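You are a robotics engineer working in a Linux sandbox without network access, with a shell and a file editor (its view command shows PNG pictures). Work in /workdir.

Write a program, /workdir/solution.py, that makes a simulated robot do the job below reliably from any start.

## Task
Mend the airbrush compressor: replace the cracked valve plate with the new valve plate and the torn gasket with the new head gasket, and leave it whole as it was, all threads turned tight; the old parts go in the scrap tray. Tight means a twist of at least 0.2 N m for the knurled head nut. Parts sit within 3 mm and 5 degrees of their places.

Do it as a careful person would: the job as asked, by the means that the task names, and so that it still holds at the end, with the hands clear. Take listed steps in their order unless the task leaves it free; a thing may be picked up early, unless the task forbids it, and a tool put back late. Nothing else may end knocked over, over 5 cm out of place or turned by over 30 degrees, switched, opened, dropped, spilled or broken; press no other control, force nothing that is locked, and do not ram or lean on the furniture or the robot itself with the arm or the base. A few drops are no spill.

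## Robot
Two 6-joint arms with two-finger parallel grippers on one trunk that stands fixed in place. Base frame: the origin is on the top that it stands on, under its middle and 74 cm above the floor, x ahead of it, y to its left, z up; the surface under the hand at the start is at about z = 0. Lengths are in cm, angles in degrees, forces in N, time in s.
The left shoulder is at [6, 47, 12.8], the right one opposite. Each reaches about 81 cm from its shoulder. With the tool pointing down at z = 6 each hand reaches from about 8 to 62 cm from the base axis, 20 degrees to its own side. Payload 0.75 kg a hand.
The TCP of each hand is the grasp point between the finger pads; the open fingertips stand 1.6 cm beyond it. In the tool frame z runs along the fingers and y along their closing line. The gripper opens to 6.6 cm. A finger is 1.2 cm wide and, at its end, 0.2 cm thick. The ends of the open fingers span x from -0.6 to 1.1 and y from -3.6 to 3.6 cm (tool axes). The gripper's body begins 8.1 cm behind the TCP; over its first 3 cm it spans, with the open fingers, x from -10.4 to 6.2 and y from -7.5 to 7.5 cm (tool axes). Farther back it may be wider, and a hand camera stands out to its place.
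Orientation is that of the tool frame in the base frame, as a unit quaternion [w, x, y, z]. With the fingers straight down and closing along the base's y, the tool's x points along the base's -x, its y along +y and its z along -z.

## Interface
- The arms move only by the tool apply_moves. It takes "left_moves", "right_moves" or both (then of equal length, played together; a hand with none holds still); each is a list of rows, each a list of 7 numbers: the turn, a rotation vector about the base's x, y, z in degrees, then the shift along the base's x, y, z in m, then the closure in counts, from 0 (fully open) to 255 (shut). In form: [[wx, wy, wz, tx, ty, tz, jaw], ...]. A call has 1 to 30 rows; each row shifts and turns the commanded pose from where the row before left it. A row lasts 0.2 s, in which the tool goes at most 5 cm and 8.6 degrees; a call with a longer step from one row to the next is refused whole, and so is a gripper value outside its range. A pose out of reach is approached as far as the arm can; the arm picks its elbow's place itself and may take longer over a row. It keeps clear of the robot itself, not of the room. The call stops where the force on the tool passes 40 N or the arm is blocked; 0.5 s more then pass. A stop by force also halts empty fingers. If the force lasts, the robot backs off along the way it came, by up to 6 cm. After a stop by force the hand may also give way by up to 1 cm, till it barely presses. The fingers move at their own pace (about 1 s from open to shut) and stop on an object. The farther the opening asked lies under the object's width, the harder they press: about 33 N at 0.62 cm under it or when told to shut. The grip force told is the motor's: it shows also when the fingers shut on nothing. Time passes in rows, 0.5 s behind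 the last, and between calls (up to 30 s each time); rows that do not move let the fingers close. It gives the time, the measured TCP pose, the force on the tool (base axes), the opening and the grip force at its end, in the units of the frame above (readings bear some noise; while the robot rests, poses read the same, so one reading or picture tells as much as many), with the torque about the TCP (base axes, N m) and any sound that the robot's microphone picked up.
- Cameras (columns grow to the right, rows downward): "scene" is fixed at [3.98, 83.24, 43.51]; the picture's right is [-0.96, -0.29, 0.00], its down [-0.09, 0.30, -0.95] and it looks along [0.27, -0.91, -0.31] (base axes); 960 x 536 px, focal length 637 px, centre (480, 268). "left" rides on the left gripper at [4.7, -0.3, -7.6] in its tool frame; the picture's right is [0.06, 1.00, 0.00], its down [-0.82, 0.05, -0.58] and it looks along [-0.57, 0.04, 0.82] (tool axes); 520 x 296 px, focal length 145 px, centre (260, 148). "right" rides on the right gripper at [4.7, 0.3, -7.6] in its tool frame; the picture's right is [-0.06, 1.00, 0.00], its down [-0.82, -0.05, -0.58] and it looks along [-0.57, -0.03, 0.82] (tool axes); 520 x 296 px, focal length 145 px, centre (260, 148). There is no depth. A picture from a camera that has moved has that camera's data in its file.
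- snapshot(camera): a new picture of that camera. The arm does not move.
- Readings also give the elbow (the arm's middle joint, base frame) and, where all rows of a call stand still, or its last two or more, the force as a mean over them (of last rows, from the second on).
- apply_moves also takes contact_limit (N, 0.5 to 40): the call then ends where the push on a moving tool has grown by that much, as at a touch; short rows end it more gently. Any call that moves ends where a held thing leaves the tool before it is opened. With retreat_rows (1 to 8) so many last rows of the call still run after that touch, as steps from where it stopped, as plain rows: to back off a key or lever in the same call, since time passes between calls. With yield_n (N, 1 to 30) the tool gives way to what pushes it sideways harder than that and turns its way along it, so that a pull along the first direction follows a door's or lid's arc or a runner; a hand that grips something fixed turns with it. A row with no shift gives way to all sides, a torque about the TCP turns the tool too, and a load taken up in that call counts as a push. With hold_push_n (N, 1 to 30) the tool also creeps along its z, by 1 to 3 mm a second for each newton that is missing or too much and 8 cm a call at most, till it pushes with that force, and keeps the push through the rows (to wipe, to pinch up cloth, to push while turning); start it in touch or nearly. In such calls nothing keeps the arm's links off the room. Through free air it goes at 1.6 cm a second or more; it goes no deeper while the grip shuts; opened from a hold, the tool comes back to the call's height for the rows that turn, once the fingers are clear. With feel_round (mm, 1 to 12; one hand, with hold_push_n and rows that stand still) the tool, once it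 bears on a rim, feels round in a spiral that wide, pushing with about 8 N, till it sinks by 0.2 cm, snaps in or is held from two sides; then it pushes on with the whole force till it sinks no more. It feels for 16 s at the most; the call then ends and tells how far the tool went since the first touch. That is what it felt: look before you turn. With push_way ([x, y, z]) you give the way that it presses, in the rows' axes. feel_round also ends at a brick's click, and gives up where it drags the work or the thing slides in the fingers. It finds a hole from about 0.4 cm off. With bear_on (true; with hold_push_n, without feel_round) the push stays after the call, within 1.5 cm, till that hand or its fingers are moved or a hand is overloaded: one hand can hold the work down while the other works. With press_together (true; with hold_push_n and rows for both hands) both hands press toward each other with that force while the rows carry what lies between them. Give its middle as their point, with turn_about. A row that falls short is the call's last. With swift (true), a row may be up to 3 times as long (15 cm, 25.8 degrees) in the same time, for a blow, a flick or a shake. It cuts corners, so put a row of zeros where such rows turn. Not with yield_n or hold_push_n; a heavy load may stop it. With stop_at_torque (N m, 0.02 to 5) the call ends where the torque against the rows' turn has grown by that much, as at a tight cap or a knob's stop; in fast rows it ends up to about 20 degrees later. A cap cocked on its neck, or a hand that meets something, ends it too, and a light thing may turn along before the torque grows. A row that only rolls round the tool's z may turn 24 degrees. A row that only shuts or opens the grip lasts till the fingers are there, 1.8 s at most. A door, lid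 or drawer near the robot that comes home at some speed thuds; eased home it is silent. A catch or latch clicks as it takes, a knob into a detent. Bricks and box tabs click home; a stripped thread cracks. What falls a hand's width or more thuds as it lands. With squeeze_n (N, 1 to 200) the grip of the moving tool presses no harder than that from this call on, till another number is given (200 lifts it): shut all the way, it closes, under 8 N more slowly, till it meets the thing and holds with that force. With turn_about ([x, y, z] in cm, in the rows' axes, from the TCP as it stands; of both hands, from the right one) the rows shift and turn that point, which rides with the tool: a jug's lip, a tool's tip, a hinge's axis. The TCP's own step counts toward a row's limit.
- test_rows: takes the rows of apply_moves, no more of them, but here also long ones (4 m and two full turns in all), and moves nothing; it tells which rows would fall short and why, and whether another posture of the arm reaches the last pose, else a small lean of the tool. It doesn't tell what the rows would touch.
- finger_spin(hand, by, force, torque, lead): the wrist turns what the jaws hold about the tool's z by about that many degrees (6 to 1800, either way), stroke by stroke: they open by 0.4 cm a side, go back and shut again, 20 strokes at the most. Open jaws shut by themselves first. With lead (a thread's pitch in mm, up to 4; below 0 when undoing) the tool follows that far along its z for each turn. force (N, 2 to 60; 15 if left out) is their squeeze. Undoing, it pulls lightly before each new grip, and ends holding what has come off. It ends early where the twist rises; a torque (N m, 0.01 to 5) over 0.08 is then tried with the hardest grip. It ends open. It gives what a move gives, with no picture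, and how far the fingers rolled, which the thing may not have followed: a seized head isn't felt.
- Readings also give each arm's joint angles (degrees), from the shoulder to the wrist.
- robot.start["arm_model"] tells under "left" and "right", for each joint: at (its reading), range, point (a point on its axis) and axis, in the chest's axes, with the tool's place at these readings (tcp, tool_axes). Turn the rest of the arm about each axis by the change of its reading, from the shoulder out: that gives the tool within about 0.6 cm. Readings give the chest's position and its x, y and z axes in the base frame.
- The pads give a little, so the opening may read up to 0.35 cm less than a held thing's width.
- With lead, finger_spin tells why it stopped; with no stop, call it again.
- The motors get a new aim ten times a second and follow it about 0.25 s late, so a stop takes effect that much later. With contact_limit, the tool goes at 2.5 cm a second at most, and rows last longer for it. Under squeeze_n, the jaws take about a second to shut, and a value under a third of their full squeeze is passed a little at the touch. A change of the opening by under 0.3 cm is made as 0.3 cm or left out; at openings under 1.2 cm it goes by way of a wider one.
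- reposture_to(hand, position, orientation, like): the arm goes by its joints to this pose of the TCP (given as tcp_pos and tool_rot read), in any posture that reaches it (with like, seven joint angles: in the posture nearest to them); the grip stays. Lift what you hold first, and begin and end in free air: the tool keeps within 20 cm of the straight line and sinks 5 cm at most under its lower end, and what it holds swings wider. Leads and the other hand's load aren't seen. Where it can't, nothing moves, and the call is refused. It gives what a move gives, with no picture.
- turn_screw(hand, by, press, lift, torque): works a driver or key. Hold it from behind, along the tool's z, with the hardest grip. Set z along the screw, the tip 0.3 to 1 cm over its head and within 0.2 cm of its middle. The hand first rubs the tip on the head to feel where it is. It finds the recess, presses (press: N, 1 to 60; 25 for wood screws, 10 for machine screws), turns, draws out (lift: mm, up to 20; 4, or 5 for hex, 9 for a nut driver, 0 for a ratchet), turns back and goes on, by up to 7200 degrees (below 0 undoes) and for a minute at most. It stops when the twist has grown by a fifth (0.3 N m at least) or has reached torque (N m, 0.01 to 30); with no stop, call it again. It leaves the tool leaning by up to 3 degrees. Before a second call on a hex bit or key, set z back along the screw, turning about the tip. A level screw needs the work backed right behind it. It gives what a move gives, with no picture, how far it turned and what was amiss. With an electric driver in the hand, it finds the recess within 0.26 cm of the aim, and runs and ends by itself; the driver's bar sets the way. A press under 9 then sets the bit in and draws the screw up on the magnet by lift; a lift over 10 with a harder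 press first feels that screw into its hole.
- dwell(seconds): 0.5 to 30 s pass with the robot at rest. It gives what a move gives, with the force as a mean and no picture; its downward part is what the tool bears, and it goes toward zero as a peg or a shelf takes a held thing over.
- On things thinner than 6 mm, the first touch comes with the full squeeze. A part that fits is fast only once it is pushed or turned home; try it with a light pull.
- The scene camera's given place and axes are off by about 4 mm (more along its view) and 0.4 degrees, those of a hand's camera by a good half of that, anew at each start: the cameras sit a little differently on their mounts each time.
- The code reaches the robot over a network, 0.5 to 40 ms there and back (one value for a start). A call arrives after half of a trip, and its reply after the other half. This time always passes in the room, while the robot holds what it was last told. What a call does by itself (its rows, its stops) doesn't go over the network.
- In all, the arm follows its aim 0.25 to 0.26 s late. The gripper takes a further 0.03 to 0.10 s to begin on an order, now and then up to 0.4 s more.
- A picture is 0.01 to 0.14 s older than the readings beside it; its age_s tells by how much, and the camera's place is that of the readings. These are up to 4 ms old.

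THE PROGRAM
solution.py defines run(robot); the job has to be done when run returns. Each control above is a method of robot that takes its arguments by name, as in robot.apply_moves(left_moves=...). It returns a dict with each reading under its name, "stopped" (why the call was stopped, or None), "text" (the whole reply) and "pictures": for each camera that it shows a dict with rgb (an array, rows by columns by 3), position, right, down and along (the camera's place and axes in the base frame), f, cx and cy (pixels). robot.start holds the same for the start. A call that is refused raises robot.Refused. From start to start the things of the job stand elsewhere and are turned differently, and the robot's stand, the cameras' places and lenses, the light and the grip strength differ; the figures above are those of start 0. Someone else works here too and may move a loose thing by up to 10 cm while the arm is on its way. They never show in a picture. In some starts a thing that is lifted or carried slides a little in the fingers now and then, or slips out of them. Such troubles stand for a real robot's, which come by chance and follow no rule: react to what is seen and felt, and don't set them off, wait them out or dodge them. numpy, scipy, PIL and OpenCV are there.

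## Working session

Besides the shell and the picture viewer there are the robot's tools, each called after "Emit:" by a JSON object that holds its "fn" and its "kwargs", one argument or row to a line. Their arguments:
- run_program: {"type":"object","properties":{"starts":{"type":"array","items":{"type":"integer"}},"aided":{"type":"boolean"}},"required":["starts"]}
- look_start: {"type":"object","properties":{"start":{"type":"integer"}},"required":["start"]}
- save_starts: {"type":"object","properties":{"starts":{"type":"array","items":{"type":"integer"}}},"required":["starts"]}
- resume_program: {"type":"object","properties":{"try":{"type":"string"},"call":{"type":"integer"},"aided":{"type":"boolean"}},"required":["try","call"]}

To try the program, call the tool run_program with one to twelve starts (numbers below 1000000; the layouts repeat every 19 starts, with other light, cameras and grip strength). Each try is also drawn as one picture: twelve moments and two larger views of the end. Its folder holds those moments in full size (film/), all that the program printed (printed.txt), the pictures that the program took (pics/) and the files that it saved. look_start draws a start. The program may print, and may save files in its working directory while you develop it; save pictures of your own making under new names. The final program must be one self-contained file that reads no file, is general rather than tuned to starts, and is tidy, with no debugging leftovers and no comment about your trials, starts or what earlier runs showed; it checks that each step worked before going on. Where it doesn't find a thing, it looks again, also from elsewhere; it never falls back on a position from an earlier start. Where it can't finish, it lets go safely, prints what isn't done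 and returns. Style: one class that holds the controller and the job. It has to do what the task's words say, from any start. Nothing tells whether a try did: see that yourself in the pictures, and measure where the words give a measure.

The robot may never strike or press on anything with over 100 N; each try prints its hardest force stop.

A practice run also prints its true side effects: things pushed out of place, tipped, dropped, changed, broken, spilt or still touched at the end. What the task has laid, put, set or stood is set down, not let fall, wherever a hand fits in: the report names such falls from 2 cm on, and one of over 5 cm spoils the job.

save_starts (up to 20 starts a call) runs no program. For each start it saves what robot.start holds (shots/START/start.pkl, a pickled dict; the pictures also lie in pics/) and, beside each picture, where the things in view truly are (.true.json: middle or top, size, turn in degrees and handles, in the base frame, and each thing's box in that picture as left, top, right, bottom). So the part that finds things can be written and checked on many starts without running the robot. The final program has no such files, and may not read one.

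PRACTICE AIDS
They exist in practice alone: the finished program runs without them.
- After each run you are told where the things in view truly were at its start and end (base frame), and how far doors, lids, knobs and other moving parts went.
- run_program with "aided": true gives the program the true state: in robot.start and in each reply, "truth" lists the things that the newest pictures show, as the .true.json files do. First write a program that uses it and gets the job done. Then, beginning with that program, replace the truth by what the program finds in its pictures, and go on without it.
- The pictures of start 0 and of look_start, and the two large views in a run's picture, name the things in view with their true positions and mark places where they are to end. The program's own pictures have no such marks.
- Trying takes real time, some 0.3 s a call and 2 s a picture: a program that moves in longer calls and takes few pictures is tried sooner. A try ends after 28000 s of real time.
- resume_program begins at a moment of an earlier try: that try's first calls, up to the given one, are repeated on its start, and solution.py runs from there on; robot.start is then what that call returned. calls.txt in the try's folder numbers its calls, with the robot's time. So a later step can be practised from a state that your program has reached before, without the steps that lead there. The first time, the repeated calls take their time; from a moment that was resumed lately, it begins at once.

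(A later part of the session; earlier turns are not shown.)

Emit:
{"fn": "run_program", "kwargs": {
  "starts": [0,9,13,4,7,15],
  "aided": true
}}

```text
start 0: the program ran to its end; ended at 747 s after 579 calls; force stops 0; side effects: cp old valve is still touched; picture: runs/019_start0/film.png
truly, at the start (base frame, cm): airbrush compressor middle [27.9, 3.1, 9.5], turned -106.0 degrees; valve plate middle [28.7, 27.9, 2.0], turned -94.0 degrees; head gasket middle [38.3, 27.3, 1.9], turned -94.0 degrees; cylinder head middle [29.3, 2.7, 14.2], turned -106.0 degrees; head cover middle [29.3, 2.7, 15.9], turned -106.0 degrees; spacer sleeve middle [30.2, 5.6, 16.9], turned -106.0 degrees; spacer sleeve middle [28.5, -0.3, 16.9], turned -106.0 degrees; knurled head nut middle [30.2, 5.6, 18.1], turned -106.0 degrees; knurled head nut middle [28.5, -0.3, 18.1], turned -106.0 degrees; cracked valve plate middle [29.3, 2.7, 12.2], turned -106.0 degrees; torn gasket middle [29.3, 2.7, 12.8], turned -106.0 degrees; scrap tray inside top [35.2, -29.5, 0.4], turned -111.0 degrees; spares board middle [33.5, 27.6, 0.8], turned -94.0 degrees; scrap tray middle [35.2, -29.5, 1.3], turned -111.0 degrees; compressor leaflet middle [62.6, 0.0, 13.3], turned -90.0 degrees
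truly, at the end (base frame, cm): airbrush compressor middle [27.9, 3.1, 9.5], turned -106.0 degrees; valve plate middle [28.7, 27.9, 2.0], turned -94.0 degrees; head gasket middle [38.3, 27.3, 1.9], turned -94.0 degrees; cylinder head middle [7.1, 13.9, 1.1], turned -107.0 degrees; head cover middle [16.0, 26.0, 0.6], turned -107.0 degrees; spacer sleeve middle [14.6, 17.0, 0.6], turned -130.0 degrees; spacer sleeve middle [10.5, -15.8, 0.6], turned -77.0 degrees; knurled head nut middle [22.1, 17.1, 0.7], turned 136.0 degrees; knurled head nut middle [19.6, -15.8, 0.7], turned -12.0 degrees; cracked valve plate middle [30.1, -44.0, 26.7], turned -172.0 degrees; torn gasket middle [32.7, -30.0, 0.7], turned -20.0 degrees; scrap tray inside top [35.3, -29.5, 0.4], turned -111.0 degrees; polishing cloth middle [33.8, -52.4, 1.7], its own corners [[34.6, -53.3, 0.1], [39.1, -43.9, 0.1], [36.4, -45.2, 3.4], [26.4, -65.6, 0.1]], 26% lying open; scrap tray middle [35.3, -29.5, 1.3], turned -111.0 degrees; spares board middle [33.5, 27.6, 0.8], turned -94.0 degrees
Once more: the fingers met something beside the cylinder head.
Once more: the scrap tray had to be looked for.
Once more: something is in the way of the cracked plate.
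Once more: something is in the way of the cracked plate.
Once more: something is in the way of the cracked plate.
Once more: something is in the way of the cracked plate.
Once more: something is in the way of the cracked plate.
Once more: something is in the way of the cracked plate.
Once more: something is in the way of the cracked plate.
Once more: something is in the way of the cracked plate.
Once more: something is in the way of the cracked plate.
Once more: something is in the way of the cracked plate.
Giving up: the cracked plate could not be brought to its place. Not done: scrap the cracked plate, fit the valve plate, fit the head gasket, fit the cylinder head, fit the head cover, fit the first sleeve, fit the second sleeve, screw the first nut tight, screw the second nut tight.
END 579 746.6 last step 8

start 9: the program ran to its end; ended at 466 s after 344 calls; force stops 0; side effects: none; picture: runs/019_start9/film.png
truly, at the start (base frame, cm): airbrush compressor middle [26.3, 4.9, 9.5], turned -63.0 degrees; valve plate middle [29.1, 30.1, 2.0], turned -91.0 degrees; head gasket middle [38.7, 29.9, 1.9], turned -91.0 degrees; cylinder head middle [27.7, 5.6, 14.2], turned -63.0 degrees; head cover middle [27.7, 5.6, 15.9], turned -63.0 degrees; spacer sleeve middle [26.3, 8.4, 16.9], turned -63.0 degrees; spacer sleeve middle [29.1, 2.9, 16.9], turned -63.0 degrees; knurled head nut middle [26.3, 8.4, 18.1], turned -63.0 degrees; knurled head nut middle [29.1, 2.9, 18.1], turned -63.0 degrees; cracked valve plate middle [27.7, 5.6, 12.2], turned -63.0 degrees; torn gasket middle [27.7, 5.6, 12.8], turned -63.0 degrees; scrap tray inside top [33.8, -24.6, 0.4], turned -79.0 degrees; polishing cloth middle [33.8, -47.4, 1.7], its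 own corners [[34.6, -48.3, 0.1], [39.1, -38.9, 0.1], [36.4, -40.2, 3.4], [26.4, -60.6, 0.1]], 26% lying open; spares board middle [33.9, 30.0, 0.8], turned -91.0 degrees; scrap tray middle [33.8, -24.6, 1.3], turned -79.0 degrees; folded t-shirt middle [14.1, -75.3, 3.1], turned -89.0 degrees
truly, at the end (base frame, cm): airbrush compressor middle [26.3, 4.9, 9.5], turned -63.0 degrees; valve plate middle [29.1, 30.1, 2.0], turned -91.0 degrees; head gasket middle [38.7, 29.9, 1.9], turned -91.0 degrees; cylinder head middle [27.6, 5.6, 14.2], turned -63.0 degrees; head cover middle [7.4, 27.6, 0.6], turned -63.0 degrees; spacer sleeve middle [19.3, 27.5, 0.6], turned 33.0 degrees; spacer sleeve middle [35.7, 18.2, 0.6], turned -10.0 degrees; knurled head nut middle [14.7, 21.6, 0.7], turned 45.0 degrees; knurled head nut middle [10.2, 15.8, 0.7], turned -73.0 degrees; cracked valve plate middle [27.6, 5.6, 12.2], turned -63.0 degrees; torn gasket middle [27.6, 5.6, 12.9], turned -63.0 degrees; scrap tray inside top [33.8, -24.6, 0.4], turned -79.0 degrees; polishing cloth middle [33.8, -47.4, 1.7], its own corners [[34.6, -48.3, 0.1], [39.1, -38.9, 0.1], [36.4, -40.2, 3.4], [26.4, -60.6, 0.1]], 26% lying open; spares board middle [33.9, 30.0, 0.8], turned -91.0 degrees; scrap tray middle [33.8, -24.6, 1.3], turned -79.0 degrees; folded t-shirt middle [14.1, -75.3, 3.1], turned -89.0 degrees
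Once more: the cylinder head has slipped out of the fingers.
Giving up: there is no room to lay the cylinder head down. Not done: take the cylinder head off, scrap the torn gasket, scrap the cracked plate, fit the valve plate, fit the head gasket, fit the cylinder head, fit the head cover, fit the first sleeve, fit the second sleeve, screw the first nut tight, screw the second nut tight.
END 344 466.2 last step 6

start 13: the program ran to its end; ended at 987 s after 905 calls; force stops 0; side effects: none; picture: runs/019_start13/film.png
truly, at the start (base frame, cm): airbrush compressor middle [36.9, -4.4, 9.5], turned -96.0 degrees; valve plate middle [27.8, 20.6, 2.0], turned -98.0 degrees; head gasket middle [37.3, 19.2, 1.9], turned -98.0 degrees; cylinder head middle [38.4, -4.6, 14.2], turned -96.0 degrees; head cover middle [38.4, -4.6, 15.9], turned -96.0 degrees; knurled head nut middle [38.7, -1.5, 18.1], turned -96.0 degrees; knurled head nut middle [38.1, -7.7, 18.1], turned -96.0 degrees; cracked valve plate middle [38.4, -4.6, 12.2], turned -96.0 degrees; torn gasket middle [38.4, -4.6, 12.8], turned -96.0 degrees; scrap tray inside top [34.1, -32.4, 0.4], turned -104.0 degrees; scrap tray middle [34.1, -32.4, 1.3], turned -104.0 degrees; compressor leaflet middle [60.6, -6.6, 13.3], turned -94.0 degrees; spares board middle [32.5, 19.9, 0.8], turned -98.0 degrees
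truly, at the end (base frame, cm): airbrush compressor middle [36.9, -4.4, 9.5], turned -96.0 degrees; valve plate middle [12.9, 0.2, 0.4], turned -92.0 degrees; head gasket middle [37.3, 19.2, 1.9], turned -98.0 degrees; cylinder head middle [7.3, -18.0, 1.1], turned -95.0 degrees; head cover middle [16.1, -31.3, 0.6], turned -95.0 degrees; spacer sleeve middle [14.8, -16.3, 0.6], turned -84.0 degrees; spacer sleeve middle [13.2, -22.4, 0.6], turned -85.0 degrees; knurled head nut middle [22.0, -16.6, 0.7], turned -51.0 degrees; knurled head nut middle [20.6, -24.1, 0.7], turned -55.0 degrees; cracked valve plate middle [31.2, -31.3, 0.8], turned 76.0 degrees; torn gasket middle [37.2, -33.0, 0.7], turned 74.0 degrees; scrap tray inside top [34.3, -32.4, 0.4], turned -105.0 degrees; polishing cloth middle [33.8, -57.4, 1.7], its own corners [[34.7, -58.3, 0.1], [39.2, -48.8, 0.1], [36.4, -50.2, 3.4], [26.4, -70.6, 0.1]], 26% lying open; scrap tray middle [34.3, -32.4, 1.3], turned -105.0 degrees; spares board middle [32.5, 19.9, 0.8], turned -98.0 degrees
Giving up: the valve plate could not be brought to its place. Not done: fit the valve plate, fit the head gasket, fit the cylinder head, fit the head cover, fit the first sleeve, fit the second sleeve, screw the first nut tight, screw the second nut tight.
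END 905 986.8 last step 9

start 4: the program ran to its end; ended at 1250 s after 1185 calls; force stops 0; side effects: none; picture: runs/019_start4/film.png
truly, at the start (base frame, cm): airbrush compressor middle [37.6, -6.1, 9.5], turned -96.0 degrees; valve plate middle [28.2, 21.4, 2.0], turned -103.0 degrees; head gasket middle [37.5, 19.3, 1.9], turned -103.0 degrees; cylinder head middle [39.1, -6.3, 14.2], turned -96.0 degrees; head cover middle [39.1, -6.3, 15.9], turned -96.0 degrees; spacer sleeve middle [39.4, -3.2, 16.9], turned -96.0 degrees; spacer sleeve middle [38.7, -9.4, 16.9], turned -96.0 degrees; knurled head nut middle [39.4, -3.2, 18.1], turned -96.0 degrees; knurled head nut middle [38.7, -9.4, 18.1], turned -96.0 degrees; cracked valve plate middle [39.1, -6.3, 12.2], turned -96.0 degrees; torn gasket middle [39.1, -6.3, 12.8], turned -96.0 degrees; scrap tray inside top [29.7, -32.2, 0.4], turned -94.0 degrees; scrap tray middle [29.7, -32.2, 1.3], turned -94.0 degrees; spares board middle [32.9, 20.4, 0.8], turned -103.0 degrees
truly, at the end (base frame, cm): airbrush compressor middle [37.3, -6.0, 9.5], turned -95.0 degrees; valve plate middle [38.8, -6.2, 12.2], turned -95.0 degrees; head gasket middle [38.8, -6.2, 12.9], turned -95.0 degrees; cylinder head middle [38.8, -6.2, 14.2], turned -95.0 degrees; head cover middle [38.8, -6.2, 15.9], turned -95.0 degrees; spacer sleeve middle [39.1, -3.1, 16.9], turned -84.0 degrees; spacer sleeve middle [7.6, -16.4, 0.6], turned -69.0 degrees; knurled head nut middle [22.5, -16.1, 0.7], turned -54.0 degrees; knurled head nut middle [15.1, -16.2, 0.7], turned -42.0 degrees; cracked valve plate middle [25.9, -31.8, 0.8], turned 86.0 degrees; torn gasket middle [32.7, -32.4, 0.7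], turned 86.0 degrees; scrap tray inside top [29.4, -32.1, 0.4], turned -94.0 degrees; polishing cloth middle [33.8, -57.4, 1.7], its own corners [[34.7, -58.3, 0.1], [39.2, -48.8, 0.1], [36.4, -50.2, 3.4], [26.4, -70.6, 0.1]], 26% lying open; scrap tray middle [29.4, -32.1, 1.3], turned -94.0 degrees; spares board middle [32.6, 20.6, 0.8], turned -102.0 degrees
Once more: the head cover does not go onto the studs.
Once more: the first sleeve does not sit in its place.
Once more: the fingers did not shut on the first sleeve.
Once more: the fingers did not shut on the first sleeve.
Once more: the fingers did not shut on the first sleeve.
Once more: the first sleeve has slipped out of the fingers.
Giving up: neither hand can bring the first sleeve to its place. Not done: fit the first sleeve, fit the second sleeve, screw the first nut tight, screw the second nut tight.
END 1185 1250.3 last step 13

start 7: the program ran to its end; ended at 1771 s after 1813 calls; force stops 0; side effects: none; picture: runs/019_start7/film.png
truly, at the start (base frame, cm): airbrush compressor middle [29.6, 7.9, 9.5], turned -133.0 degrees; valve plate middle [27.8, 36.3, 2.0], turned -91.0 degrees; head gasket middle [37.4, 36.2, 1.9], turned -91.0 degrees; cylinder head middle [30.7, 6.9, 14.2], turned -133.0 degrees; head cover middle [30.7, 6.9, 15.9], turned -133.0 degrees; spacer sleeve middle [32.8, 9.2, 16.9], turned -133.0 degrees; spacer sleeve middle [28.6, 4.6, 16.9], turned -133.0 degrees; knurled head nut middle [32.8, 9.2, 18.1], turned -133.0 degrees; knurled head nut middle [28.6, 4.6, 18.1], turned -133.0 degrees; cracked valve plate middle [30.7, 6.9, 12.2], turned -133.0 degrees; torn gasket middle [30.7, 6.9, 12.8], turned -133.0 degrees; scrap tray inside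 top [31.4, -17.5, 0.4], turned -85.0 degrees; polishing cloth middle [33.8, -42.4, 1.7], its own corners [[34.6, -43.3, 0.1], [39.1, -33.9, 0.1], [36.4, -35.2, 3.4], [26.4, -55.6, 0.1]], 26% lying open; spares board middle [32.6, 36.3, 0.8], turned -91.0 degrees; folded t-shirt middle [14.1, -70.3, 3.1], turned -89.0 degrees; folded t-shirt middle [14.9, -69.8, 1.0], turned -91.0 degrees
truly, at the end (base frame, cm): airbrush compressor middle [29.6, 7.9, 9.5], turned -133.0 degrees; valve plate middle [30.7, 7.0, 12.2], turned -132.0 degrees; head gasket middle [30.7, 7.0, 12.8], turned -133.0 degrees; cylinder head middle [30.8, 7.0, 14.2], turned -132.0 degrees; head cover middle [30.8, 6.9, 15.9], turned -133.0 degrees; spacer sleeve middle [32.9, 9.1, 16.9], turned 144.0 degrees; spacer sleeve middle [28.6, 4.7, 16.9], turned -130.0 degrees; knurled head nut middle [32.8, 9.2, 18.1], turned 134.0 degrees; knurled head nut middle [15.9, 17.1, 0.7], turned -157.0 degrees; cracked valve plate middle [34.7, -17.2, 0.8], turned -86.0 degrees; torn gasket middle [27.9, -17.9, 0.7], turned -86.0 degrees; scrap tray inside top [31.3, -17.5, 0.4], turned -85.0 degrees; polishing cloth middle [33.8, -42.4, 1.7], its own corners [[34.6, -43.3, 0.1], [39.1, -33.9, 0.1], [36.4, -35.2, 3.4], [26.4, -55.6, 0.1]], 26% lying open; compressor leaflet middle [60.9, 11.1, 13.3], turned -89.0 degrees; spares board middle [32.3, 36.4, 0.8], turned -91.0 degrees; scrap tray middle [31.3, -17.5, 1.3], turned -85.0 degrees
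Once more: the fingers met something beside the cylinder head.
Once more: the first sleeve does not sit in its place.
Once more: the first sleeve does not sit in its place.
Once more: the first sleeve does not sit in its place.
Once more: the first sleeve does not sit in its place.
Once more: the first sleeve does not sit in its place.
Once more: the second sleeve does not sit in its place.
Once more: the second sleeve does not sit in its place.
Giving up: the fingers did not shut on the first nut. Not done: screw the first nut tight, screw the second nut tight.
Traceback (most recent call last):
  File "solution.py", line 1290, in run
    try: m.mend()
         ~~~~~~^^
  File "solution.py", line 1201, in mend
    self.stand_aside(hand)
    ~~~~~~~~~~~~~~~~^^^^^^
  File "solution.py", line 797, in stand_aside
    self.travel(hand, rest)
    ~~~~~~~~~~~^^^^^^^^^^^^
  File "solution.py", line 1266, in travel
    super().travel(hand, goal); d = s.tool(hand)
    ~~~~~~~~~~~~~~^^^^^^^^^^^^
  File "solution.py", line 727, in travel
    raise LookupError(f'the {hand} arm did not arrive ({stopped})')
LookupError: the left arm did not arrive (stopped in row 3 (left hand): the held thing left the tool; the commanded pose is now the measured one)

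END 1813 1771.0 last step 15

start 15: the program ran to its end; ended at 558 s after 466 calls; force stops 0; side effects: none; picture: runs/019_start15/film.png
truly, at the start (base frame, cm): airbrush compressor middle [30.3, 6.1, 9.5], turned -34.0 degrees; valve plate middle [27.2, 31.2, 2.0], turned -76.0 degrees; head gasket middle [36.5, 33.5, 1.9], turned -76.0 degrees; cylinder head middle [31.1, 7.4, 14.2], turned -34.0 degrees; head cover middle [31.1, 7.4, 15.9], turned -34.0 degrees; spacer sleeve middle [28.5, 9.1, 16.9], turned -34.0 degrees; spacer sleeve middle [33.7, 5.6, 16.9], turned -34.0 degrees; knurled head nut middle [28.5, 9.1, 18.1], turned -34.0 degrees; knurled head nut middle [33.7, 5.6, 18.1], turned -34.0 degrees; cracked valve plate middle [31.1, 7.4, 12.2], turned -34.0 degrees; torn gasket middle [31.1, 7.4, 12.8], turned -34.0 degrees; scrap tray inside top [31.8, -24.3, 0.4], turned -110.0 degrees; polishing cloth middle [33.8, -47.4, 1.7], its own corners [[34.6, -48.3, 0.1], [39.1, -38.9, 0.1], [36.4, -40.2, 3.4], [26.4, -60.6, 0.1]], 26% lying open; spares board middle [31.8, 32.4, 0.8], turned -76.0 degrees; scrap tray middle [31.8, -24.3, 1.3], turned -110.0 degrees; compressor leaflet middle [60.9, 5.2, 13.3], turned -90.0 degrees
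truly, at the end (base frame, cm): airbrush compressor middle [30.3, 6.1, 9.5], turned -34.0 degrees; valve plate middle [27.2, 31.2, 2.0], turned -76.0 degrees; head gasket middle [36.5, 33.5, 1.9], turned -76.0 degrees; cylinder head middle [16.1, 32.5, 1.1], turned -34.0 degrees; head cover middle [8.9, 26.4, 0.6], turned -34.0 degrees; spacer sleeve middle [34.3, 20.5, 0.6], turned 69.0 degrees; spacer sleeve middle [5.8, 17.3, 0.6], turned -68.0 degrees; knurled head nut middle [13.2, 17.5, 0.7], turned -93.0 degrees; knurled head nut middle [17.5, 23.5, 0.7], turned 35.0 degrees; cracked valve plate middle [31.1, 7.5, 12.2], turned -34.0 degrees; torn gasket middle [13.4, 0.8, 0.3], turned -90.0 degrees; scrap tray inside top [31.8, -24.3, 0.4], turned -110.0 degrees; polishing cloth middle [33.8, -47.4, 1.7], its own corners [[34.6, -48.3, 0.1], [39.1, -38.9, 0.1], [36.4, -40.2, 3.4], [26.4, -60.6, 0.1]], 26% lying open; spares board middle [31.8, 32.4, 0.8], turned -76.0 degrees; scrap tray middle [31.8, -24.3, 1.3], turned -110.0 degrees; folded t-shirt middle [14.1, -75.3, 3.1], turned -89.0 degrees
Once more: the fingers met something beside the cylinder head.
Once more: the fingers met something beside the cylinder head.
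Giving up: neither hand can bring the torn gasket to its place. Not done: scrap the torn gasket, scrap the cracked plate, fit the valve plate, fit the head gasket, fit the cylinder head, fit the head cover, fit the first sleeve, fit the second sleeve, screw the first nut tight, screw the second nut tight.
END 466 558.4 last step 7
```

```bash
cd /workdir/runs && awk '/STEP 6/,/STEP 7/' 019_start0/trace.txt | cut -c1-190 | head -12; awk '/STEP 8/,0' 019_start0/trace.txt | head -36| cut -c1-190; echo ======9; awk '/STEP 6/,0' 019_start9/trace.txt | cut -c1-220
```

```text
STEP 6 take the cylinder head off call 318 time 440.7
 route cylinder head park left park lean 0 to [ 7.5 14.   0. ] -107 cpu 0.0
  travel 319 left [ 29.36   2.6   23.     0.     0.   -44.75] miss [-0.29  0.11  0.29] [-0.14 -0.11 -0.09]
  sight 320 compressor  True 0.66 1 chg [ 0.01  0.03  0.    0.    0.   -0.03] off [ 0.08  0.09 -1.03]
  lower 327 calls 7 until 3.10 got 3.14 miss [-0.03  0.02] [0.17 0.15 0.01] F [6.7, -11.1, 2.3]
  sight 328 compressor  True 0.68 1 chg [0.01 0.01 0.   0.   0.   0.01] off [ 0.09  0.11 -1.02]
  lower 334 calls 6 until 0.00 got 0.06 miss [-0.02  0.01] [ 0.09  0.06 -0.02] F [5.8, -9.4, 1.2]
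>> Once more: the fingers met something beside the cylinder head.
 route cylinder head park left park lean 0 to [ 7.5 14.   0. ] -107 cpu 0.0
  travel 335 left [ 29.4    2.57  23.     0.     0.   -44.79] miss [-0.18  0.19  0.41] [ 0.07 -0.12 -0.17]
  sight 336 compressor  True 0.64 1 chg [ 0.    0.01  0.    0.    0.   -0.01] off [ 0.09  0.11 -1.02]
  lower 345 calls 9 until 3.10 got 3.08 miss [ 0.03 -0.01] [-0.41 -0.26 -0.01] F [4.5, -9.5, 3.0]
STEP 8 scrap the cracked plate call 465 time 621.2
 route cracked plate scrap right scrap lean 12 to [ 35.15 -24.08   0.4 ] -21 cpu 0.0
  travel 466 right [29.35  2.31 22.59 11.48 -3.5   8.38] miss [ 0.05 -0.28  0.42] [ 0.08 -0.32  0.34]
  sight 467 compressor  True 0.66 1 chg [ 0.01 -0.01  0.    0.    0.   -0.04] off [ 0.09  0.12 -1.  ]
  lower 477 calls 10 until 1.70 got 1.66 miss [-0.04 -0.09] [-0.08 -0.1   0.  ] F [3.7, 8.6, 0.9]
  sight 478 compressor  True 0.58 4 chg [-0.   -0.02  0.    0.    0.   -0.08] off [ 0.09  0.1  -1.08]
  lower 487 calls 9 until 0.00 got 0.02 miss [0.08 0.09] [ 1.   -0.06 -0.05] F [1.3, 2.2, 2.1]
  shut 488 cracked plate 4.9 32.9
  lift 501 calls 13 True [-0.03  0.12  8.83] F [-4.7, -11.7, -6.2]
  sight 502 cracked plate right True 0.7 1 chg [ 0.11 -0.06  0.1  -0.3   0.01 -0.07] ERR [-0.05 -0.1   0.13] true [29.3, 2.8, 21.0] yaw -106.0 tilt 0
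  travel 503 right [ 35.33 -24.09  13.84   4.95  11.8  120.64] miss [ 0.05  0.1  -0.33] [-0.28  0.16 -0.35]
  sight 504 scrap tray table True 0.52 2 chg [ 0.01 -0.    0.    0.    0.   -1.19] ERR [-0.82  2.45 -0.05] true [35.2, -29.5, 1.3] yaw -111.0 tilt 0
  travel 505 right [ 35.39 -24.13   5.34   5.19  11.7  119.56] miss [0.15 0.2  0.63] [ 0.15 -0.74  0.05]
  sight 506 cracked plate right True 0.69 1 chg [-0.01  0.07 -0.01 -0.19 -0.05 -0.07] ERR [ 0.21 -0.02  0.21] true [35.6, -23.6, 4.7] yaw -22.0 tilt 1
  lower 509 calls 3 until -1.00 got 2.27 miss [-0.02 -0.01] [ 0.2  -0.18  0.06] F [0.0, -0.4, 8.2]
>> Once more: something is in the way of the cracked plate.
 route cracked plate scrap right scrap lean 13 to [ 35.21 -24.12   0.4 ] -23 cpu 0.0
  travel 510 right [ 35.37 -24.21  13.85   5.37  11.68 119.72] miss [-0.23 -0.18 -0.6 ] [-0.31  0.64  0.3 ]
  sight 511 scrap tray table True 0.48 2 chg [0.06 0.   0.   0.   0.   1.16] ERR [-0.84  2.39 -0.05] true [35.2, -29.5, 1.3] yaw -111.0 tilt 0
  travel 512 right [ 35.29 -24.24   5.35   5.13  11.78 120.84] miss [ 0.09 -0.08  0.55] [ 0.32 -0.69 -0.28]
  sight 513 cracked plate right True 0.68 1 chg [ 0.04  0.01 -0.03  0.06  0.41  0.1 ] ERR [ 0.19 -0.    0.21] true [35.5, -24.0, 4.6] yaw -21.0 tilt 1
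  lower 517 calls 4 until -1.00 got 2.08 miss [0.2  0.08] [ 0.8  -0.74 -0.13] F [-1.4, -3.2, 18.5]
>> Once more: something is in the way of the cracked plate.
 route cracked plate scrap right scrap lean 12 to [ 35.12 -24.15   0.4 ] -21 cpu 0.0
  travel 518 right [ 35.23 -24.23  13.89   4.94  11.41 120.67] miss [-0.17 -0.17 -0.6 ] [-0.15  0.75  0.29]
  sight 519 scrap tray table True 0.45 2 chg [-0.13  0.    0.    0.    0.   -0.95] ERR [-0.8   2.51 -0.05] true [35.2, -29.5, 1.3] yaw -111.0 tilt 0
  travel 520 right [ 35.33 -24.14   5.39   5.13  11.33 119.7 ] miss [ 0.22 -0.02  0.53] [ 0.46 -0.66 -0.16]
  sight 521 cracked plate right True 0.67 1 chg [-0.02 -0.01  0.12  0.85  0.67  0.25] ERR [ 0.25 -0.05  0.24] true [35.6, -23.8, 4.7] yaw -21.0 tilt 2
  lower 525 calls 4 until -1.00 got 2.22 miss [0.06 0.01] [ 0.34 -0.24  0.19] F [-1.5, -0.7, 3.5]
>> Once more: something is in the way of the cracked plate.
 route cracked plate scrap right scrap lean 12 to [ 35.22 -24.06   0.4 ] -22 cpu 0.0
  travel 526 right [ 35.35 -24.11  13.77   4.15  11.01 119.35] miss [-0.17 -0.14 -0.7 ] [-0.5   0.67  0.42]
  sight 527 scrap tray table True 0.43 2 chg [ 0.02 -0.    0.    0.    0.   -0.  ] ERR [-0.8   2.49 -0.05] true [35.2, -29.5, 1.3] yaw -111.0 tilt 0
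  travel 528 right [ 35.34 -24.13   5.27   4.15  11.01 119.36] miss [ 0.21 -0.04  0.57] [-0.06 -0.86 -0.11]
  sight 529 cracked plate right True 0.66 1 chg [ 0.    0.02 -0.01  0.56  0.41  0.01] ERR [ 0.17 -0.07  0.16] true [35.7, -23.8, 4.7] yaw -21.0 tilt 1
  lower 533 calls 4 until -1.00 got 2.18 miss [0.03 0.11] [ 0.87 -0.28  0.43] F [-0.5, 0.7, 3.3]
======9
STEP 6 take the cylinder head off call 320 time 431.0
 route cylinder head park left park lean 0 to [18. 35.  0.] -62 cpu 0.0
  travel 321 left [28.13  5.65 23.    0.    0.   -0.19] miss [-0.18  0.23  0.26] [-0.23 -0.22 -0.04]
  sight 322 compressor  True 0.68 1 chg [ 0.  0.  0.  0.  0. -0.] off [0.16 0.5  0.97]
  lower 329 calls 7 until 3.10 got 3.16 miss [-0.03  0.04] [0.31 0.3  0.24] F [3.7, -5.6, 2.1]
  sight 330 compressor  True 0.7 1 chg [ 0. -0.  0.  0.  0.  0.] off [0.16 0.5  0.97]
  lower 336 calls 6 until 0.00 got -0.06 miss [-0.06  0.04] [0.03 0.02 0.28] F [1.6, -3.1, 1.4]
  shut 337 cylinder head 5.14 33.0
REPLY 342 stopped in row 1 (left hand): the held thing left the tool; the commanded pose is now the measured one []
>> Once more: the cylinder head has slipped out of the fingers.
>> Giving up: there is no room to lay the cylinder head down. Not done: take the cylinder head off, scrap the torn gasket, scrap the cracked plate, fit the valve plate, fit the head gasket, fit the cylinder head, fit the
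  travel 344 left [30.   44.18 28.    0.    0.    0.  ] miss [-0.15 -0.15  0.63] [ 0.09 -0.55 -0.42]
END 344 466.2 [ -1.38  -0.04  -0.08   1.89   0.34  -0.25   0.42   0.01  -0.18   0.01   0.1    0.03   1.98   0.37  -1.08  -3.62  -1.92   2.15  -0.05  -0.12  -0.08   0.29  -0.03   0.03  28.13   5.65 -62.03]
```

```bash
cd /workdir/runs && awk '/STEP 9/,0' 019_start13/trace.txt | grep -E "route|>>|REPLY" | cut -c1-190 | head -12; echo ======15; awk '/STEP 6/,0' 019_start15/trace.txt | cut -c1-200
```

```text
 route valve plate fit left park lean 0 to [13.5  0.5  0. ] -90 cpu 0.0
 route valve plate fit left park lean 0 to [13.5  0.5  0. ] -90 cpu 0.0
 route valve plate fit left park lean 0 to [13.5  0.5  0. ] -90 cpu 0.0
 route valve plate fit left park lean 0 to [13.5  0.5  0. ] -90 cpu 0.0
 route valve plate fit left park lean 0 to [13.5  0.5  0. ] -90 cpu 0.0
 route valve plate fit left park lean 24 to [13.5  0.5  0. ] -90 cpu 2.3
 route valve plate fit left park lean 0 to [13.5  0.5  0. ] -90 cpu 0.0
 route valve plate fit left park lean 0 to [13.5  0.5  0. ] -90 cpu 0.0
 route valve plate fit left park lean 0 to [13.5  0.5  0. ] -90 cpu 0.0
 route valve plate fit left park lean 28 to [13.5  0.5  0. ] -90 cpu 2.4
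>> Giving up: the valve plate could not be brought to its place. Not done: fit the valve plate, fit the head gasket, fit the cylinder head, fit the head cover, fit the first sleeve, fit the 
======15
STEP 6 take the cylinder head off call 328 time 420.4
 route cylinder head park left park lean 0 to [16.5 32.   0. ] -34 cpu 0.0
  travel 329 left [31.04  6.94 23.    0.    0.   24.07] miss [-0.4   0.16  0.24] [-0.22 -0.16  0.09]
  sight 330 compressor  True 0.67 1 chg [ 0. -0.  0.  0.  0.  0.] off [ 0.15 -0.37  0.09]
  lower 337 calls 7 until 3.10 got 3.13 miss [0.02 0.  ] [0.63 0.32 0.24] F [4.9, -6.6, 2.3]
  sight 338 compressor  True 0.74 1 chg [ 0. -0.  0.  0.  0.  0.] off [ 0.15 -0.37  0.09]
  lower 345 calls 7 until 0.00 got 0.06 miss [-0.02 -0.01] [-0.16 -0.06  0.3 ] F [3.2, -6.3, 2.4]
>> Once more: the fingers met something beside the cylinder head.
 route cylinder head park left park lean 0 to [16.5 32.   0. ] -34 cpu 0.0
  travel 346 left [31.04  6.94 23.    0.    0.   24.08] miss [-0.25  0.21  0.25] [-0.01 -0.01  0.02]
  sight 347 compressor  True 0.66 1 chg [ 0. -0.  0.  0.  0. -0.] off [ 0.15 -0.37  0.09]
  lower 354 calls 7 until 3.10 got 3.13 miss [0.03 0.05] [0.36 0.13 0.31] F [3.6, -6.6, 3.2]
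  sight 355 compressor  True 0.74 1 chg [ 0. -0.  0.  0.  0. -0.] off [ 0.15 -0.37  0.09]
  lower 360 calls 5 until 0.00 got 0.05 miss [0.03 0.04] [-0.04 -0.11  0.05] F [2.3, -4.2, 2.2]
>> Once more: the fingers met something beside the cylinder head.
 route cylinder head park left park lean 0 to [16.5 32.   0. ] -34 cpu 0.0
  travel 361 left [31.04  6.93 23.    0.    0.   24.08] miss [-0.18  0.2  -0.16] [ 0.11 -0.05 -0.08]
  sight 362 compressor  True 0.66 1 chg [ 0. -0.  0.  0.  0. -0.] off [ 0.15 -0.37  0.09]
  lower 369 calls 7 until 3.10 got 3.10 miss [-0.01  0.05] [0.48 0.16 0.15] F [3.9, -7.3, 2.9]
  sight 370 compressor  True 0.75 1 chg [ 0. -0.  0.  0.  0.  0.] off [ 0.15 -0.37  0.09]
  lower 378 calls 8 until 0.00 got -0.13 miss [0.05 0.05] [-0.13  0.    0.26] F [1.7, -3.9, 2.5]
  shut 379 cylinder head 5.14 33.1
  lift 391 calls 12 True [-0.05  0.08  8.05] F [-6.8, 9.3, -6.9]
  sight 392 cylinder head left True 0.58 4 chg [-0.01  0.01 -0.01  0.02 -0.45 -0.42] ERR [-0.02 -0.03  0.05] true [31.1, 7.5, 22.2] yaw -34.0 tilt 1
  travel 393 left [16.53 31.98  5.47  0.23  0.39 21.49] miss [-0.02 -0.22  0.23] [-0.43 -0.4  -0.11]
  sight 394 cylinder head left True 0.69 1 chg [ 0.12 -0.02 -0.06  0.31  0.45  0.03] ERR [ 0.5  -0.   -0.03] true [16.2, 32.1, 4.8] yaw -34.0 tilt 0
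  lower 403 calls 9 until -1.00 got -0.09 miss [-0.03 -0.  ] [ 0.38 -0.35 -0.01] F [1.4, -1.7, -2.3]
  lift 410 calls 6 True [-0.06 -0.04  3.93] F [-1.5, 0.7, -4.1]
  sight 411 cylinder head table True 0.82 1 chg [-0.14  0.02  0.07  0.3  -0.26  0.16] ERR [0.39 0.02 0.02] true [16.1, 32.5, 1.1] yaw -34.0 tilt 0
>> Done: take the cylinder head off.
STEP 7 scrap the torn gasket call 411 time 496.5
 route torn gasket scrap left park lean 0 to [13.5  0.5  0. ] -90 cpu 0.0
  travel 412 left [31.04  6.93 22.35  0.    0.   24.08] miss [-0.01  0.29  0.24] [-0.21  0.13  0.18]
  sight 413 compressor  True 0.67 1 chg [-0.02  0.01  0.    0.    0.   -0.01] off [ 0.14 -0.37  0.08]
  lower 424 calls 11 until 1.40 got 1.41 miss [0.05 0.  ] [-0.32 -0.13  0.15] F [1.3, -2.2, 2.5]
  sight 425 compressor  True 0.59 1 chg [-0.01  0.01  0.    0.    0.    0.01] off [ 0.13 -0.36  0.09]
  lower 431 calls 6 until 0.00 got -0.01 miss [ 0.04 -0.01] [-0.38 -0.12  0.09] F [1.5, -1.4, 3.5]
  shut 432 torn gasket 5.68 33.0
  lift 446 calls 14 True [-0.12  0.08  8.77] F [-3.1, 5.2, -4.8]
  sight 447 torn gasket left True 0.59 1 chg [-0.01  0.   -0.02  0.15 -0.07 -0.23] ERR [-0.07 -0.14 -0.01] true [31.1, 7.6, 21.6] yaw -34.0 tilt 1
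  travel 448 left [13.5   0.45  4.92 -0.24  0.15 -8.92] miss [ 0.37 -0.11  0.64] [-0.89 -0.27  0.57]
  sight 449 torn gasket left True 0.68 1 chg [-0.    0.    0.02  0.12  0.06 -0.03] ERR [ 0.06  0.07 -0.19] true [13.9, 0.7, 4.6] yaw -89.0 tilt 1
  lower 458 calls 9 until -1.00 got 0.18 miss [-0.03 -0.  ] [-0.09 -0.24 -0.07] F [-0.3, -2.6, 4.5]
  lift 464 calls 5 True [ 0.07 -0.4   2.24] F [1.1, -8.2, -2.6]
  sight 465 torn gasket table True 0.66 1 chg [ 0.02 -0.1  -0.37  0.36  0.33  0.02] ERR [ 0.06  0.08 -0.24] true [13.4, 0.8, 0.3] yaw -90.0 tilt 0
>> Giving up: neither hand can bring the torn gasket to its place. Not done: scrap the torn gasket, scrap the cracked plate, fit the valve plate, fit the head gasket, fit the cylinder head, fit the he
  travel 466 left [30.   44.18 28.    0.    0.    0.  ] miss [-0.26 -0.18 -0.2 ] [-0.08  0.22 -0.42]
END 466 558.4 [ -0.27  -0.11  -0.77   2.35  -0.1   -0.71  -0.01  -0.11   0.03   0.18  -0.06  -0.03  -0.92  -0.64   0.89   1.15   1.19  -0.83  -0.22  -0.18  -0.12   0.16  -0.13  -0.08  31.03   6.95 -33
```

```bash
cd /workdir/runs && awk '/STEP 9/,/STEP 13/' 019_start7/trace.txt | cut -c1-175 | sed 's/true \[.*//' 
```

```text
STEP 9 fit the valve plate call 572 time 664.4
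 route valve plate fit left fit lean 0 to [30.15  6.82 11.8 ] -133 cpu 0.0
  travel 573 right [ 30.   -44.18  28.     0.     0.     0.  ] miss [-0.3   0.13 -0.44] [-0.26  0.61  0.93]
  travel 574 left [ 26.81  36.59   7.1   -0.3   -0.02 -63.2 ] miss [0.15 0.03 0.35] [-0.24 -0.72  0.67]
  sight 575 valve plate table True 0.73 1 chg [ 0.49  0.35  0.4   0.27  0.53 -0.88] ERR [ 0.07 -0.12  0.07] 
  lower 581 calls 6 until 1.70 got 1.59 miss [0.   0.02] [-0.01 -0.27 -0.24] F [-0.1, -0.9, 2.3]
  sight 582 valve plate table True 0.79 1 chg [-0.02  0.03  0.07  0.01 -0.03  0.02] ERR [ 0.1  -0.09  0.14] 
  lower 587 calls 5 until 0.00 got -0.02 miss [-0. -0.] [-0.06 -0.21 -0.22] F [1.2, -0.2, 2.7]
  shut 588 valve plate 4.91 32.7
  lift 591 calls 3 True [-0.07  0.05  1.5 ] F [-0.1, 0.5, -5.6]
  sight 592 valve plate left True 0.72 1 chg [ 0.02 -0.01 -0.    0.14  0.05  0.24] ERR [ 0.14 -0.15  0.13] 
  travel 593 left [ 30.2    6.84  22.43   0.14   0.07 -73.96] miss [-0.06  0.52  0.22] [-0.08  0.1   0.66]
  sight 594 valve plate left True 0.63 1 chg [-0.03 -0.01  0.01  0.1   1.12  0.05] ERR [-0.07 -0.07  0.04] 
  sight 594 compressor  True 0.8 1 chg [-0.    0.02  0.    0.    0.    0.01] off [ 0.41 -0.32  0.35]
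  lower 598 calls 4 until 8.20 got 8.17 miss [ 0.13 -0.13] [ 0.02 -0.04 -0.22] F [0.7, -1.3, 0.0]
  sight 599 valve plate left True 0.61 1 chg [-0.01 -0.03 -0.03  0.27 -1.12 -0.16] ERR [ 0.01 -0.11  0.04] 
  sight 599 compressor  True 0.74 1 chg [-0.    0.01  0.    0.    0.    0.  ] off [ 0.41 -0.31  0.35]
  lower 601 calls 2 until 7.65 got 7.48 miss [ 0.01 -0.01] [-0.56  0.69 -0.24] F [4.2, -6.6, 2.0]
  sight 602 valve plate left True 0.62 1 chg [ 0.02  0.03  0.05  0.24 -0.21 -0.11] ERR [-0.01 -0.06  0.03] 
  sight 602 compressor  True 0.76 1 chg [0. 0. 0. 0. 0. 0.] off [ 0.41 -0.31  0.35]
  lower 608 calls 6 until 6.50 got 6.43 miss [0.08 0.04] [-0.66  0.73  0.21] F [3.4, -4.7, 1.2]
  sight 609 valve plate left True 0.61 1 chg [ 0.01  0.   -0.02  0.3  -0.46 -0.09] ERR [-0.06 -0.09  0.11] 
  lower 626 calls 17 until -1.00 got 0.06 miss [-0.    0.09] [-1.54 -0.37  0.05] F [-0.3, 3.0, -4.0]
  lift 631 calls 4 True [ 0.01 -0.01  2.26] F [-2.5, 3.5, -2.5]
  sight 632 compressor  True 0.59 1 chg [-0.   -0.01  0.    0.    0.    0.01] off [ 0.41 -0.32  0.36]
  sight 632 valve plate compressor True 0.7 1 chg [-0.02 -0.01  0.03 -0.15 -0.16  0.08] ERR [-0.   -0.04  0.09] 
>> Done: fit the valve plate.
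STEP 10 fit the head gasket call 632 time 720.6
 route head gasket fit left fit lean 0 to [30.17  6.81 12.6 ] -133 cpu 0.0
  travel 633 left [ 36.56  36.61   6.95   0.08   0.08 -71.31] miss [-0.02 -0.21 -0.13] [ 0.16  0.16 -0.45]
  sight 634 head gasket table True 0.71 1 chg [ 0.43  0.21  0.58 -0.33  0.06 -0.63] ERR [0.08 0.02 0.  ] 
  lower 640 calls 6 until 1.40 got 1.31 miss [-0.02 -0.03] [-0.04 -0.26 -0.1 ] F [0.5, 0.3, 2.9]
  sight 641 head gasket table True 0.7 1 chg [ 0.02 -0.02 -0.04 -0.06 -0.17  0.04] ERR [ 0.06 -0.   -0.04] 
  lower 646 calls 5 until 0.00 got -0.04 miss [ 0.02 -0.02] [-0.11 -0.35 -0.28] F [0.3, 0.8, 3.8]
  shut 647 head gasket 5.68 33.0
  lift 651 calls 4 True [-0.03 -0.05  1.8 ] F [0.1, -0.1, -4.2]
  sight 652 head gasket left True 0.57 4 chg [ 0.04 -0.04 -0.08 -0.52 -0.03  0.06] ERR [ 0.01 -0.08 -0.02] 
  travel 653 left [ 30.2    6.81  22.38  -0.35  -0.39 -73.75] miss [0.06 0.35 0.16] [-0.21  0.11  0.36]
  sight 654 head gasket left True 0.51 4 chg [-0.07  0.    0.14 -0.19 -0.41  0.07] ERR [-0.01 -0.01  0.05] 
  sight 654 compressor  True 0.81 1 chg [ 0. -0.  0.  0.  0.  0.] off [ 0.41 -0.32  0.36]
  lower 660 calls 6 until 7.40 got 7.00 miss [ 0.03 -0.11] [0.85 0.43 0.05] F [3.9, -7.6, 3.2]
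  sight 661 head gasket left True 0.55 4 chg [ 0.01  0.03 -0.04 -0.11  0.07 -0.01] ERR [ 0.02 -0.02  0.02] 
  sight 661 compressor  True 0.82 1 chg [-0.  0.  0.  0.  0. -0.] off [ 0.41 -0.32  0.36]
  lower 662 calls 1 until 6.85 got 6.57 miss [ 0.02 -0.06] [ 1.25  0.72 -0.05] F [4.8, -7.9, 2.7]
  sight 663 head gasket left True 0.55 4 chg [ 0.04 -0.03 -0.01 -0.08  0.13  0.11] ERR [-0.06 -0.06  0.11] 
  sight 663 compressor  True 0.79 1 chg [ 0. -0.  0.  0.  0. -0.] off [ 0.41 -0.32  0.36]
  lower 673 calls 6 until 5.70 got 5.52 miss [0.   0.01] [0.49 0.15 0.11] F [5.4, -7.8, 1.3]
  sight 674 head gasket left True 0.56 4 chg [-0.01  0.    0.02 -0.13 -0.21 -0.01] ERR [-0.01 -0.08  0.09] 
  lower 690 calls 16 until -1.00 got 0.12 miss [-0.08  0.04] [-0.62 -0.36  0.22] F [-0.7, 1.5, -5.2]
  lift 694 calls 3 True [-0.   -0.01  1.74] F [-2.3, 4.1, -2.6]
  sight 695 compressor  True 0.59 1 chg [-0.   -0.01  0.    0.    0.   -0.01] off [ 0.41 -0.33  0.34]
  sight 695 head gasket compressor True 0.65 1 chg [-0.01 -0.01 -0.03 -0.37 -0.39 -0.22] ERR [-0.09 -0.07  0.04] 
>> Done: fit the head gasket.
STEP 11 fit the cylinder head call 695 time 777.8
 route cylinder head fit left fit lean 0 to [30.16  6.82 13.1 ] -133 cpu 0.0
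  travel 696 left [  7.59  12.48   7.6   -0.45   0.5  -44.98] miss [ 0.11 -0.16  0.56] [-0.9  -0.13  0.03]
  sight 697 cylinder head table True 0.79 1 chg [ 0.07  0.    0.06 -0.03  0.57 -0.25] ERR [-0.11 -0.08  0.16] 
  lower 702 calls 5 until 3.10 got 3.17 miss [0. 0.] [-0.27  0.17  0.16] F [0.5, 1.2, 1.3]
  sight 703 cylinder head table True 0.81 1 chg [ 0.02 -0.01  0.01 -0.03  0.05 -0.03] ERR [-0.14 -0.08  0.16] 
  lower 709 calls 6 until 0.00 got 0.05 miss [-0.01 -0.02] [-0.21  0.29  0.15] F [-0.5, -0.4, 2.1]
>> Once more: the fingers met something beside the cylinder head.
 route cylinder head fit left fit lean 0 to [30.16  6.82 13.1 ] -133 cpu 0.0
  travel 710 left [  7.51  12.41   7.6    0.04   0.13 -45.12] miss [ 0.06 -0.12  0.47] [-0.88 -0.05  0.15]
  sight 711 cylinder head table True 0.79 1 chg [-0.05 -0.02  0.02 -0.13  0.07  0.05] ERR [-0.12 -0.03  0.18] 
  lower 716 calls 5 until 3.10 got 3.16 miss [ 0.01 -0.03] [-0.38  0.13  0.15] F [0.8, -1.2, 2.0]
  sight 717 cylinder head table True 0.81 1 chg [ 0.07 -0.01 -0.02 -0.06 -0.03 -0.05] ERR [-0.17 -0.08  0.16] 
  lower 723 calls 6 until 0.00 got 0.02 miss [ 0.01 -0.03] [-0.01  0.11  0.26] F [0.0, -2.0, 2.1]
  shut 724 cylinder head 5.14 32.2
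  lift 728 calls 4 True [-0.02  0.04  1.75] F [-0.1, 0.1, -5.8]
  sight 729 cylinder head left True 0.8 1 chg [ 0.01 -0.03 -0.03  0.15 -0.43 -0.05] ERR [-0.18 -0.13  0.09] 
  travel 730 left [ 30.19   6.8   23.03   0.52  -0.27 -73.65] miss [-0.22  0.29  0.16] [-0.07  0.01  0.36]
  sight 731 cylinder head left True 0.73 1 chg [ 0.02  0.02  0.06  0.12 -0.66 -0.06] ERR [-0.03 -0.03  0.02] 
  sight 731 compressor  True 0.79 1 chg [-0.   -0.01  0.    0.    0.   -0.  ] off [ 0.4  -0.34  0.34]
  lower 736 calls 5 until 6.90 got 6.96 miss [ 0.07 -0.09] [-0.11  0.11 -0.21] F [1.4, -2.3, 2.0]
  sight 737 cylinder head left True 0.74 1 chg [-0.03  0.02 -0.    0.02 -0.05  0.03] ERR [-0.11 -0.09  0.06] 
  sight 737 compressor  True 0.78 1 chg [-0. -0.  0.  0.  0. -0.] off [ 0.4  -0.34  0.34]
  lower 738 calls 1 until 6.35 got 6.35 miss [-0.01 -0.  ] [ 0.48  0.36 -0.05] F [3.7, -6.0, 0.7]
  sight 739 cylinder head left True 0.72 1 chg [ 0.03  0.02 -0.01  0.01 -0.01 -0.11] ERR [-0.14 -0.14  0.04] 
  sight 739 compressor  True 0.82 1 chg [-0. -0.  0.  0.  0. -0.] off [ 0.4  -0.34  0.34]
  lower 744 calls 5 until 5.20 got 5.16 miss [-0.03 -0.04] [ 0.57  0.75 -0.27] F [3.6, -8.9, 2.3]
  sight 745 cylinder head left True 0.7 1 chg [ 0.02 -0.02 -0.    0.02  0.06  0.12] ERR [-0.09 -0.14  0.06] 
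  lower 760 calls 15 until -1.00 got 0.05 miss [-0.06 -0.01] [-0.45 -0.04  0.09] F [1.7, -2.1, -6.9]
  lift 766 calls 5 True [ 0.   -0.04  3.44] F [-1.5, 3.7, -3.7]
  sight 767 compressor  True 0.69 1 chg [-0.   -0.01  0.    0.    0.    0.  ] off [ 0.4  -0.35  0.34]
  sight 767 cylinder head compressor True 0.76 1 chg [-0.03 -0.03  0.01 -0.47 -0.14  0.02] ERR [-0.07 -0.1   0.07] 
>> Done: fit the cylinder head.
STEP 12 fit the head cover call 767 time 842.8
 route head cover fit left fit lean 0 to [30.15  6.83 15.3 ] -133 cpu 0.0
  travel 768 left [ 10.49  24.67   7.2   -0.03  -0.   -53.86] miss [ 0.07 -0.15  0.04] [ 0.06 -0.2   0.03]
  sight 769 head cover table True 0.79 1 chg [-0.02  0.04  0.08 -0.04  0.29 -0.34] ERR [-0.03 -0.18  0.08] 
  lower 776 calls 7 until 1.90 got 1.92 miss [0.04 0.04] [ 0.2   0.24 -0.04] F [-1.4, -0.3, 2.9]
  sight 777 head cover table True 0.81 1 chg [ 0.07 -0.02 -0.02 -0.14 -0.05 -0.  ] ERR [-0.09 -0.22  0.06] 
  lower 782 calls 5 until 0.00 got -0.09 miss [-0.01 -0.01] [0.22 0.19 0.21] F [1.0, -0.5, 3.0]
  shut 783 head cover 5.48 32.9
  lift 786 calls 3 True [0.02 0.01 1.51] F [1.4, 0.3, -3.8]
  sight 787 head cover left True 0.75 1 chg [ 0.04 -0.02  0.   -0.16  0.3  -0.05] ERR [-0.08 -0.15  0.07] 
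  travel 788 left [ 30.19   6.85  22.47  -0.31   0.07 -73.68] miss [-0.28  0.18  0.34] [-0.02 -0.04  0.09]
  sight 789 head cover left True 0.68 1 chg [ 0.02  0.04 -0.06  0.    0.13  0.02] ERR [-0.09 -0.17 -0.12] 
  sight 789 compressor  True 0.76 1 chg [-0.  0.  0.  0.  0.  0.] off [ 0.4  -0.35  0.34]
  lower 793 calls 4 until 4.70 got 4.73 miss [ 0.07 -0.05] [ 0.14 -0.2  -0.02] F [2.4, -4.3, 2.4]
  sight 794 head cover left True 0.67 1 chg [-0.02 -0.06  0.01 -0.02  0.01  0.06] ERR [-0.17 -0.1  -0.15] 
  sight 794 compressor  True 0.83 1 chg [-0.  0.  0.  0.  0. -0.] off [ 0.4  -0.35  0.34]
  lower 797 calls 3 until 4.15 got 4.12 miss [-0.04 -0.04] [ 0.29 -0.03  0.07] F [2.6, -6.1, 2.6]
  sight 798 head cover left True 0.66 1 chg [-0.01  0.03 -0.01 -0.03  0.08  0.02] ERR [-0.13 -0.16 -0.09] 
  sight 798 compressor  True 0.81 1 chg [ 0.  0.  0.  0.  0. -0.] off [ 0.4  -0.35  0.34]
  lower 803 calls 4 until 3.00 got 2.97 miss [-0.07 -0.02] [ 0.64  0.2  -0.04] F [4.2, -10.7, 1.8]
  sight 804 head cover left True 0.65 1 chg [-0.01 -0.01  0.02 -0.06 -0.14  0.04] ERR [-0.09 -0.1  -0.11] 
  lower 817 calls 13 until -1.00 got 0.07 miss [-0.08  0.03] [-0.41 -0.24 -0.14] F [0.3, -3.1, -3.7]
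  lift 821 calls 3 True [ 0.04 -0.02  2.42] F [-2.6, 5.8, -3.3]
  sight 822 compressor  True 0.66 1 chg [ 0. -0.  0.  0.  0.  0.] off [ 0.4  -0.35  0.34]
  sight 822 head cover compressor True 0.73 1 chg [-0.01 -0.   -0.05 -0.05  0.37  0.04] ERR [-0.09 -0.08 -0.07] 
>> Done: fit the head cover.
STEP 13 fit the first sleeve call 822 time 891.6
```

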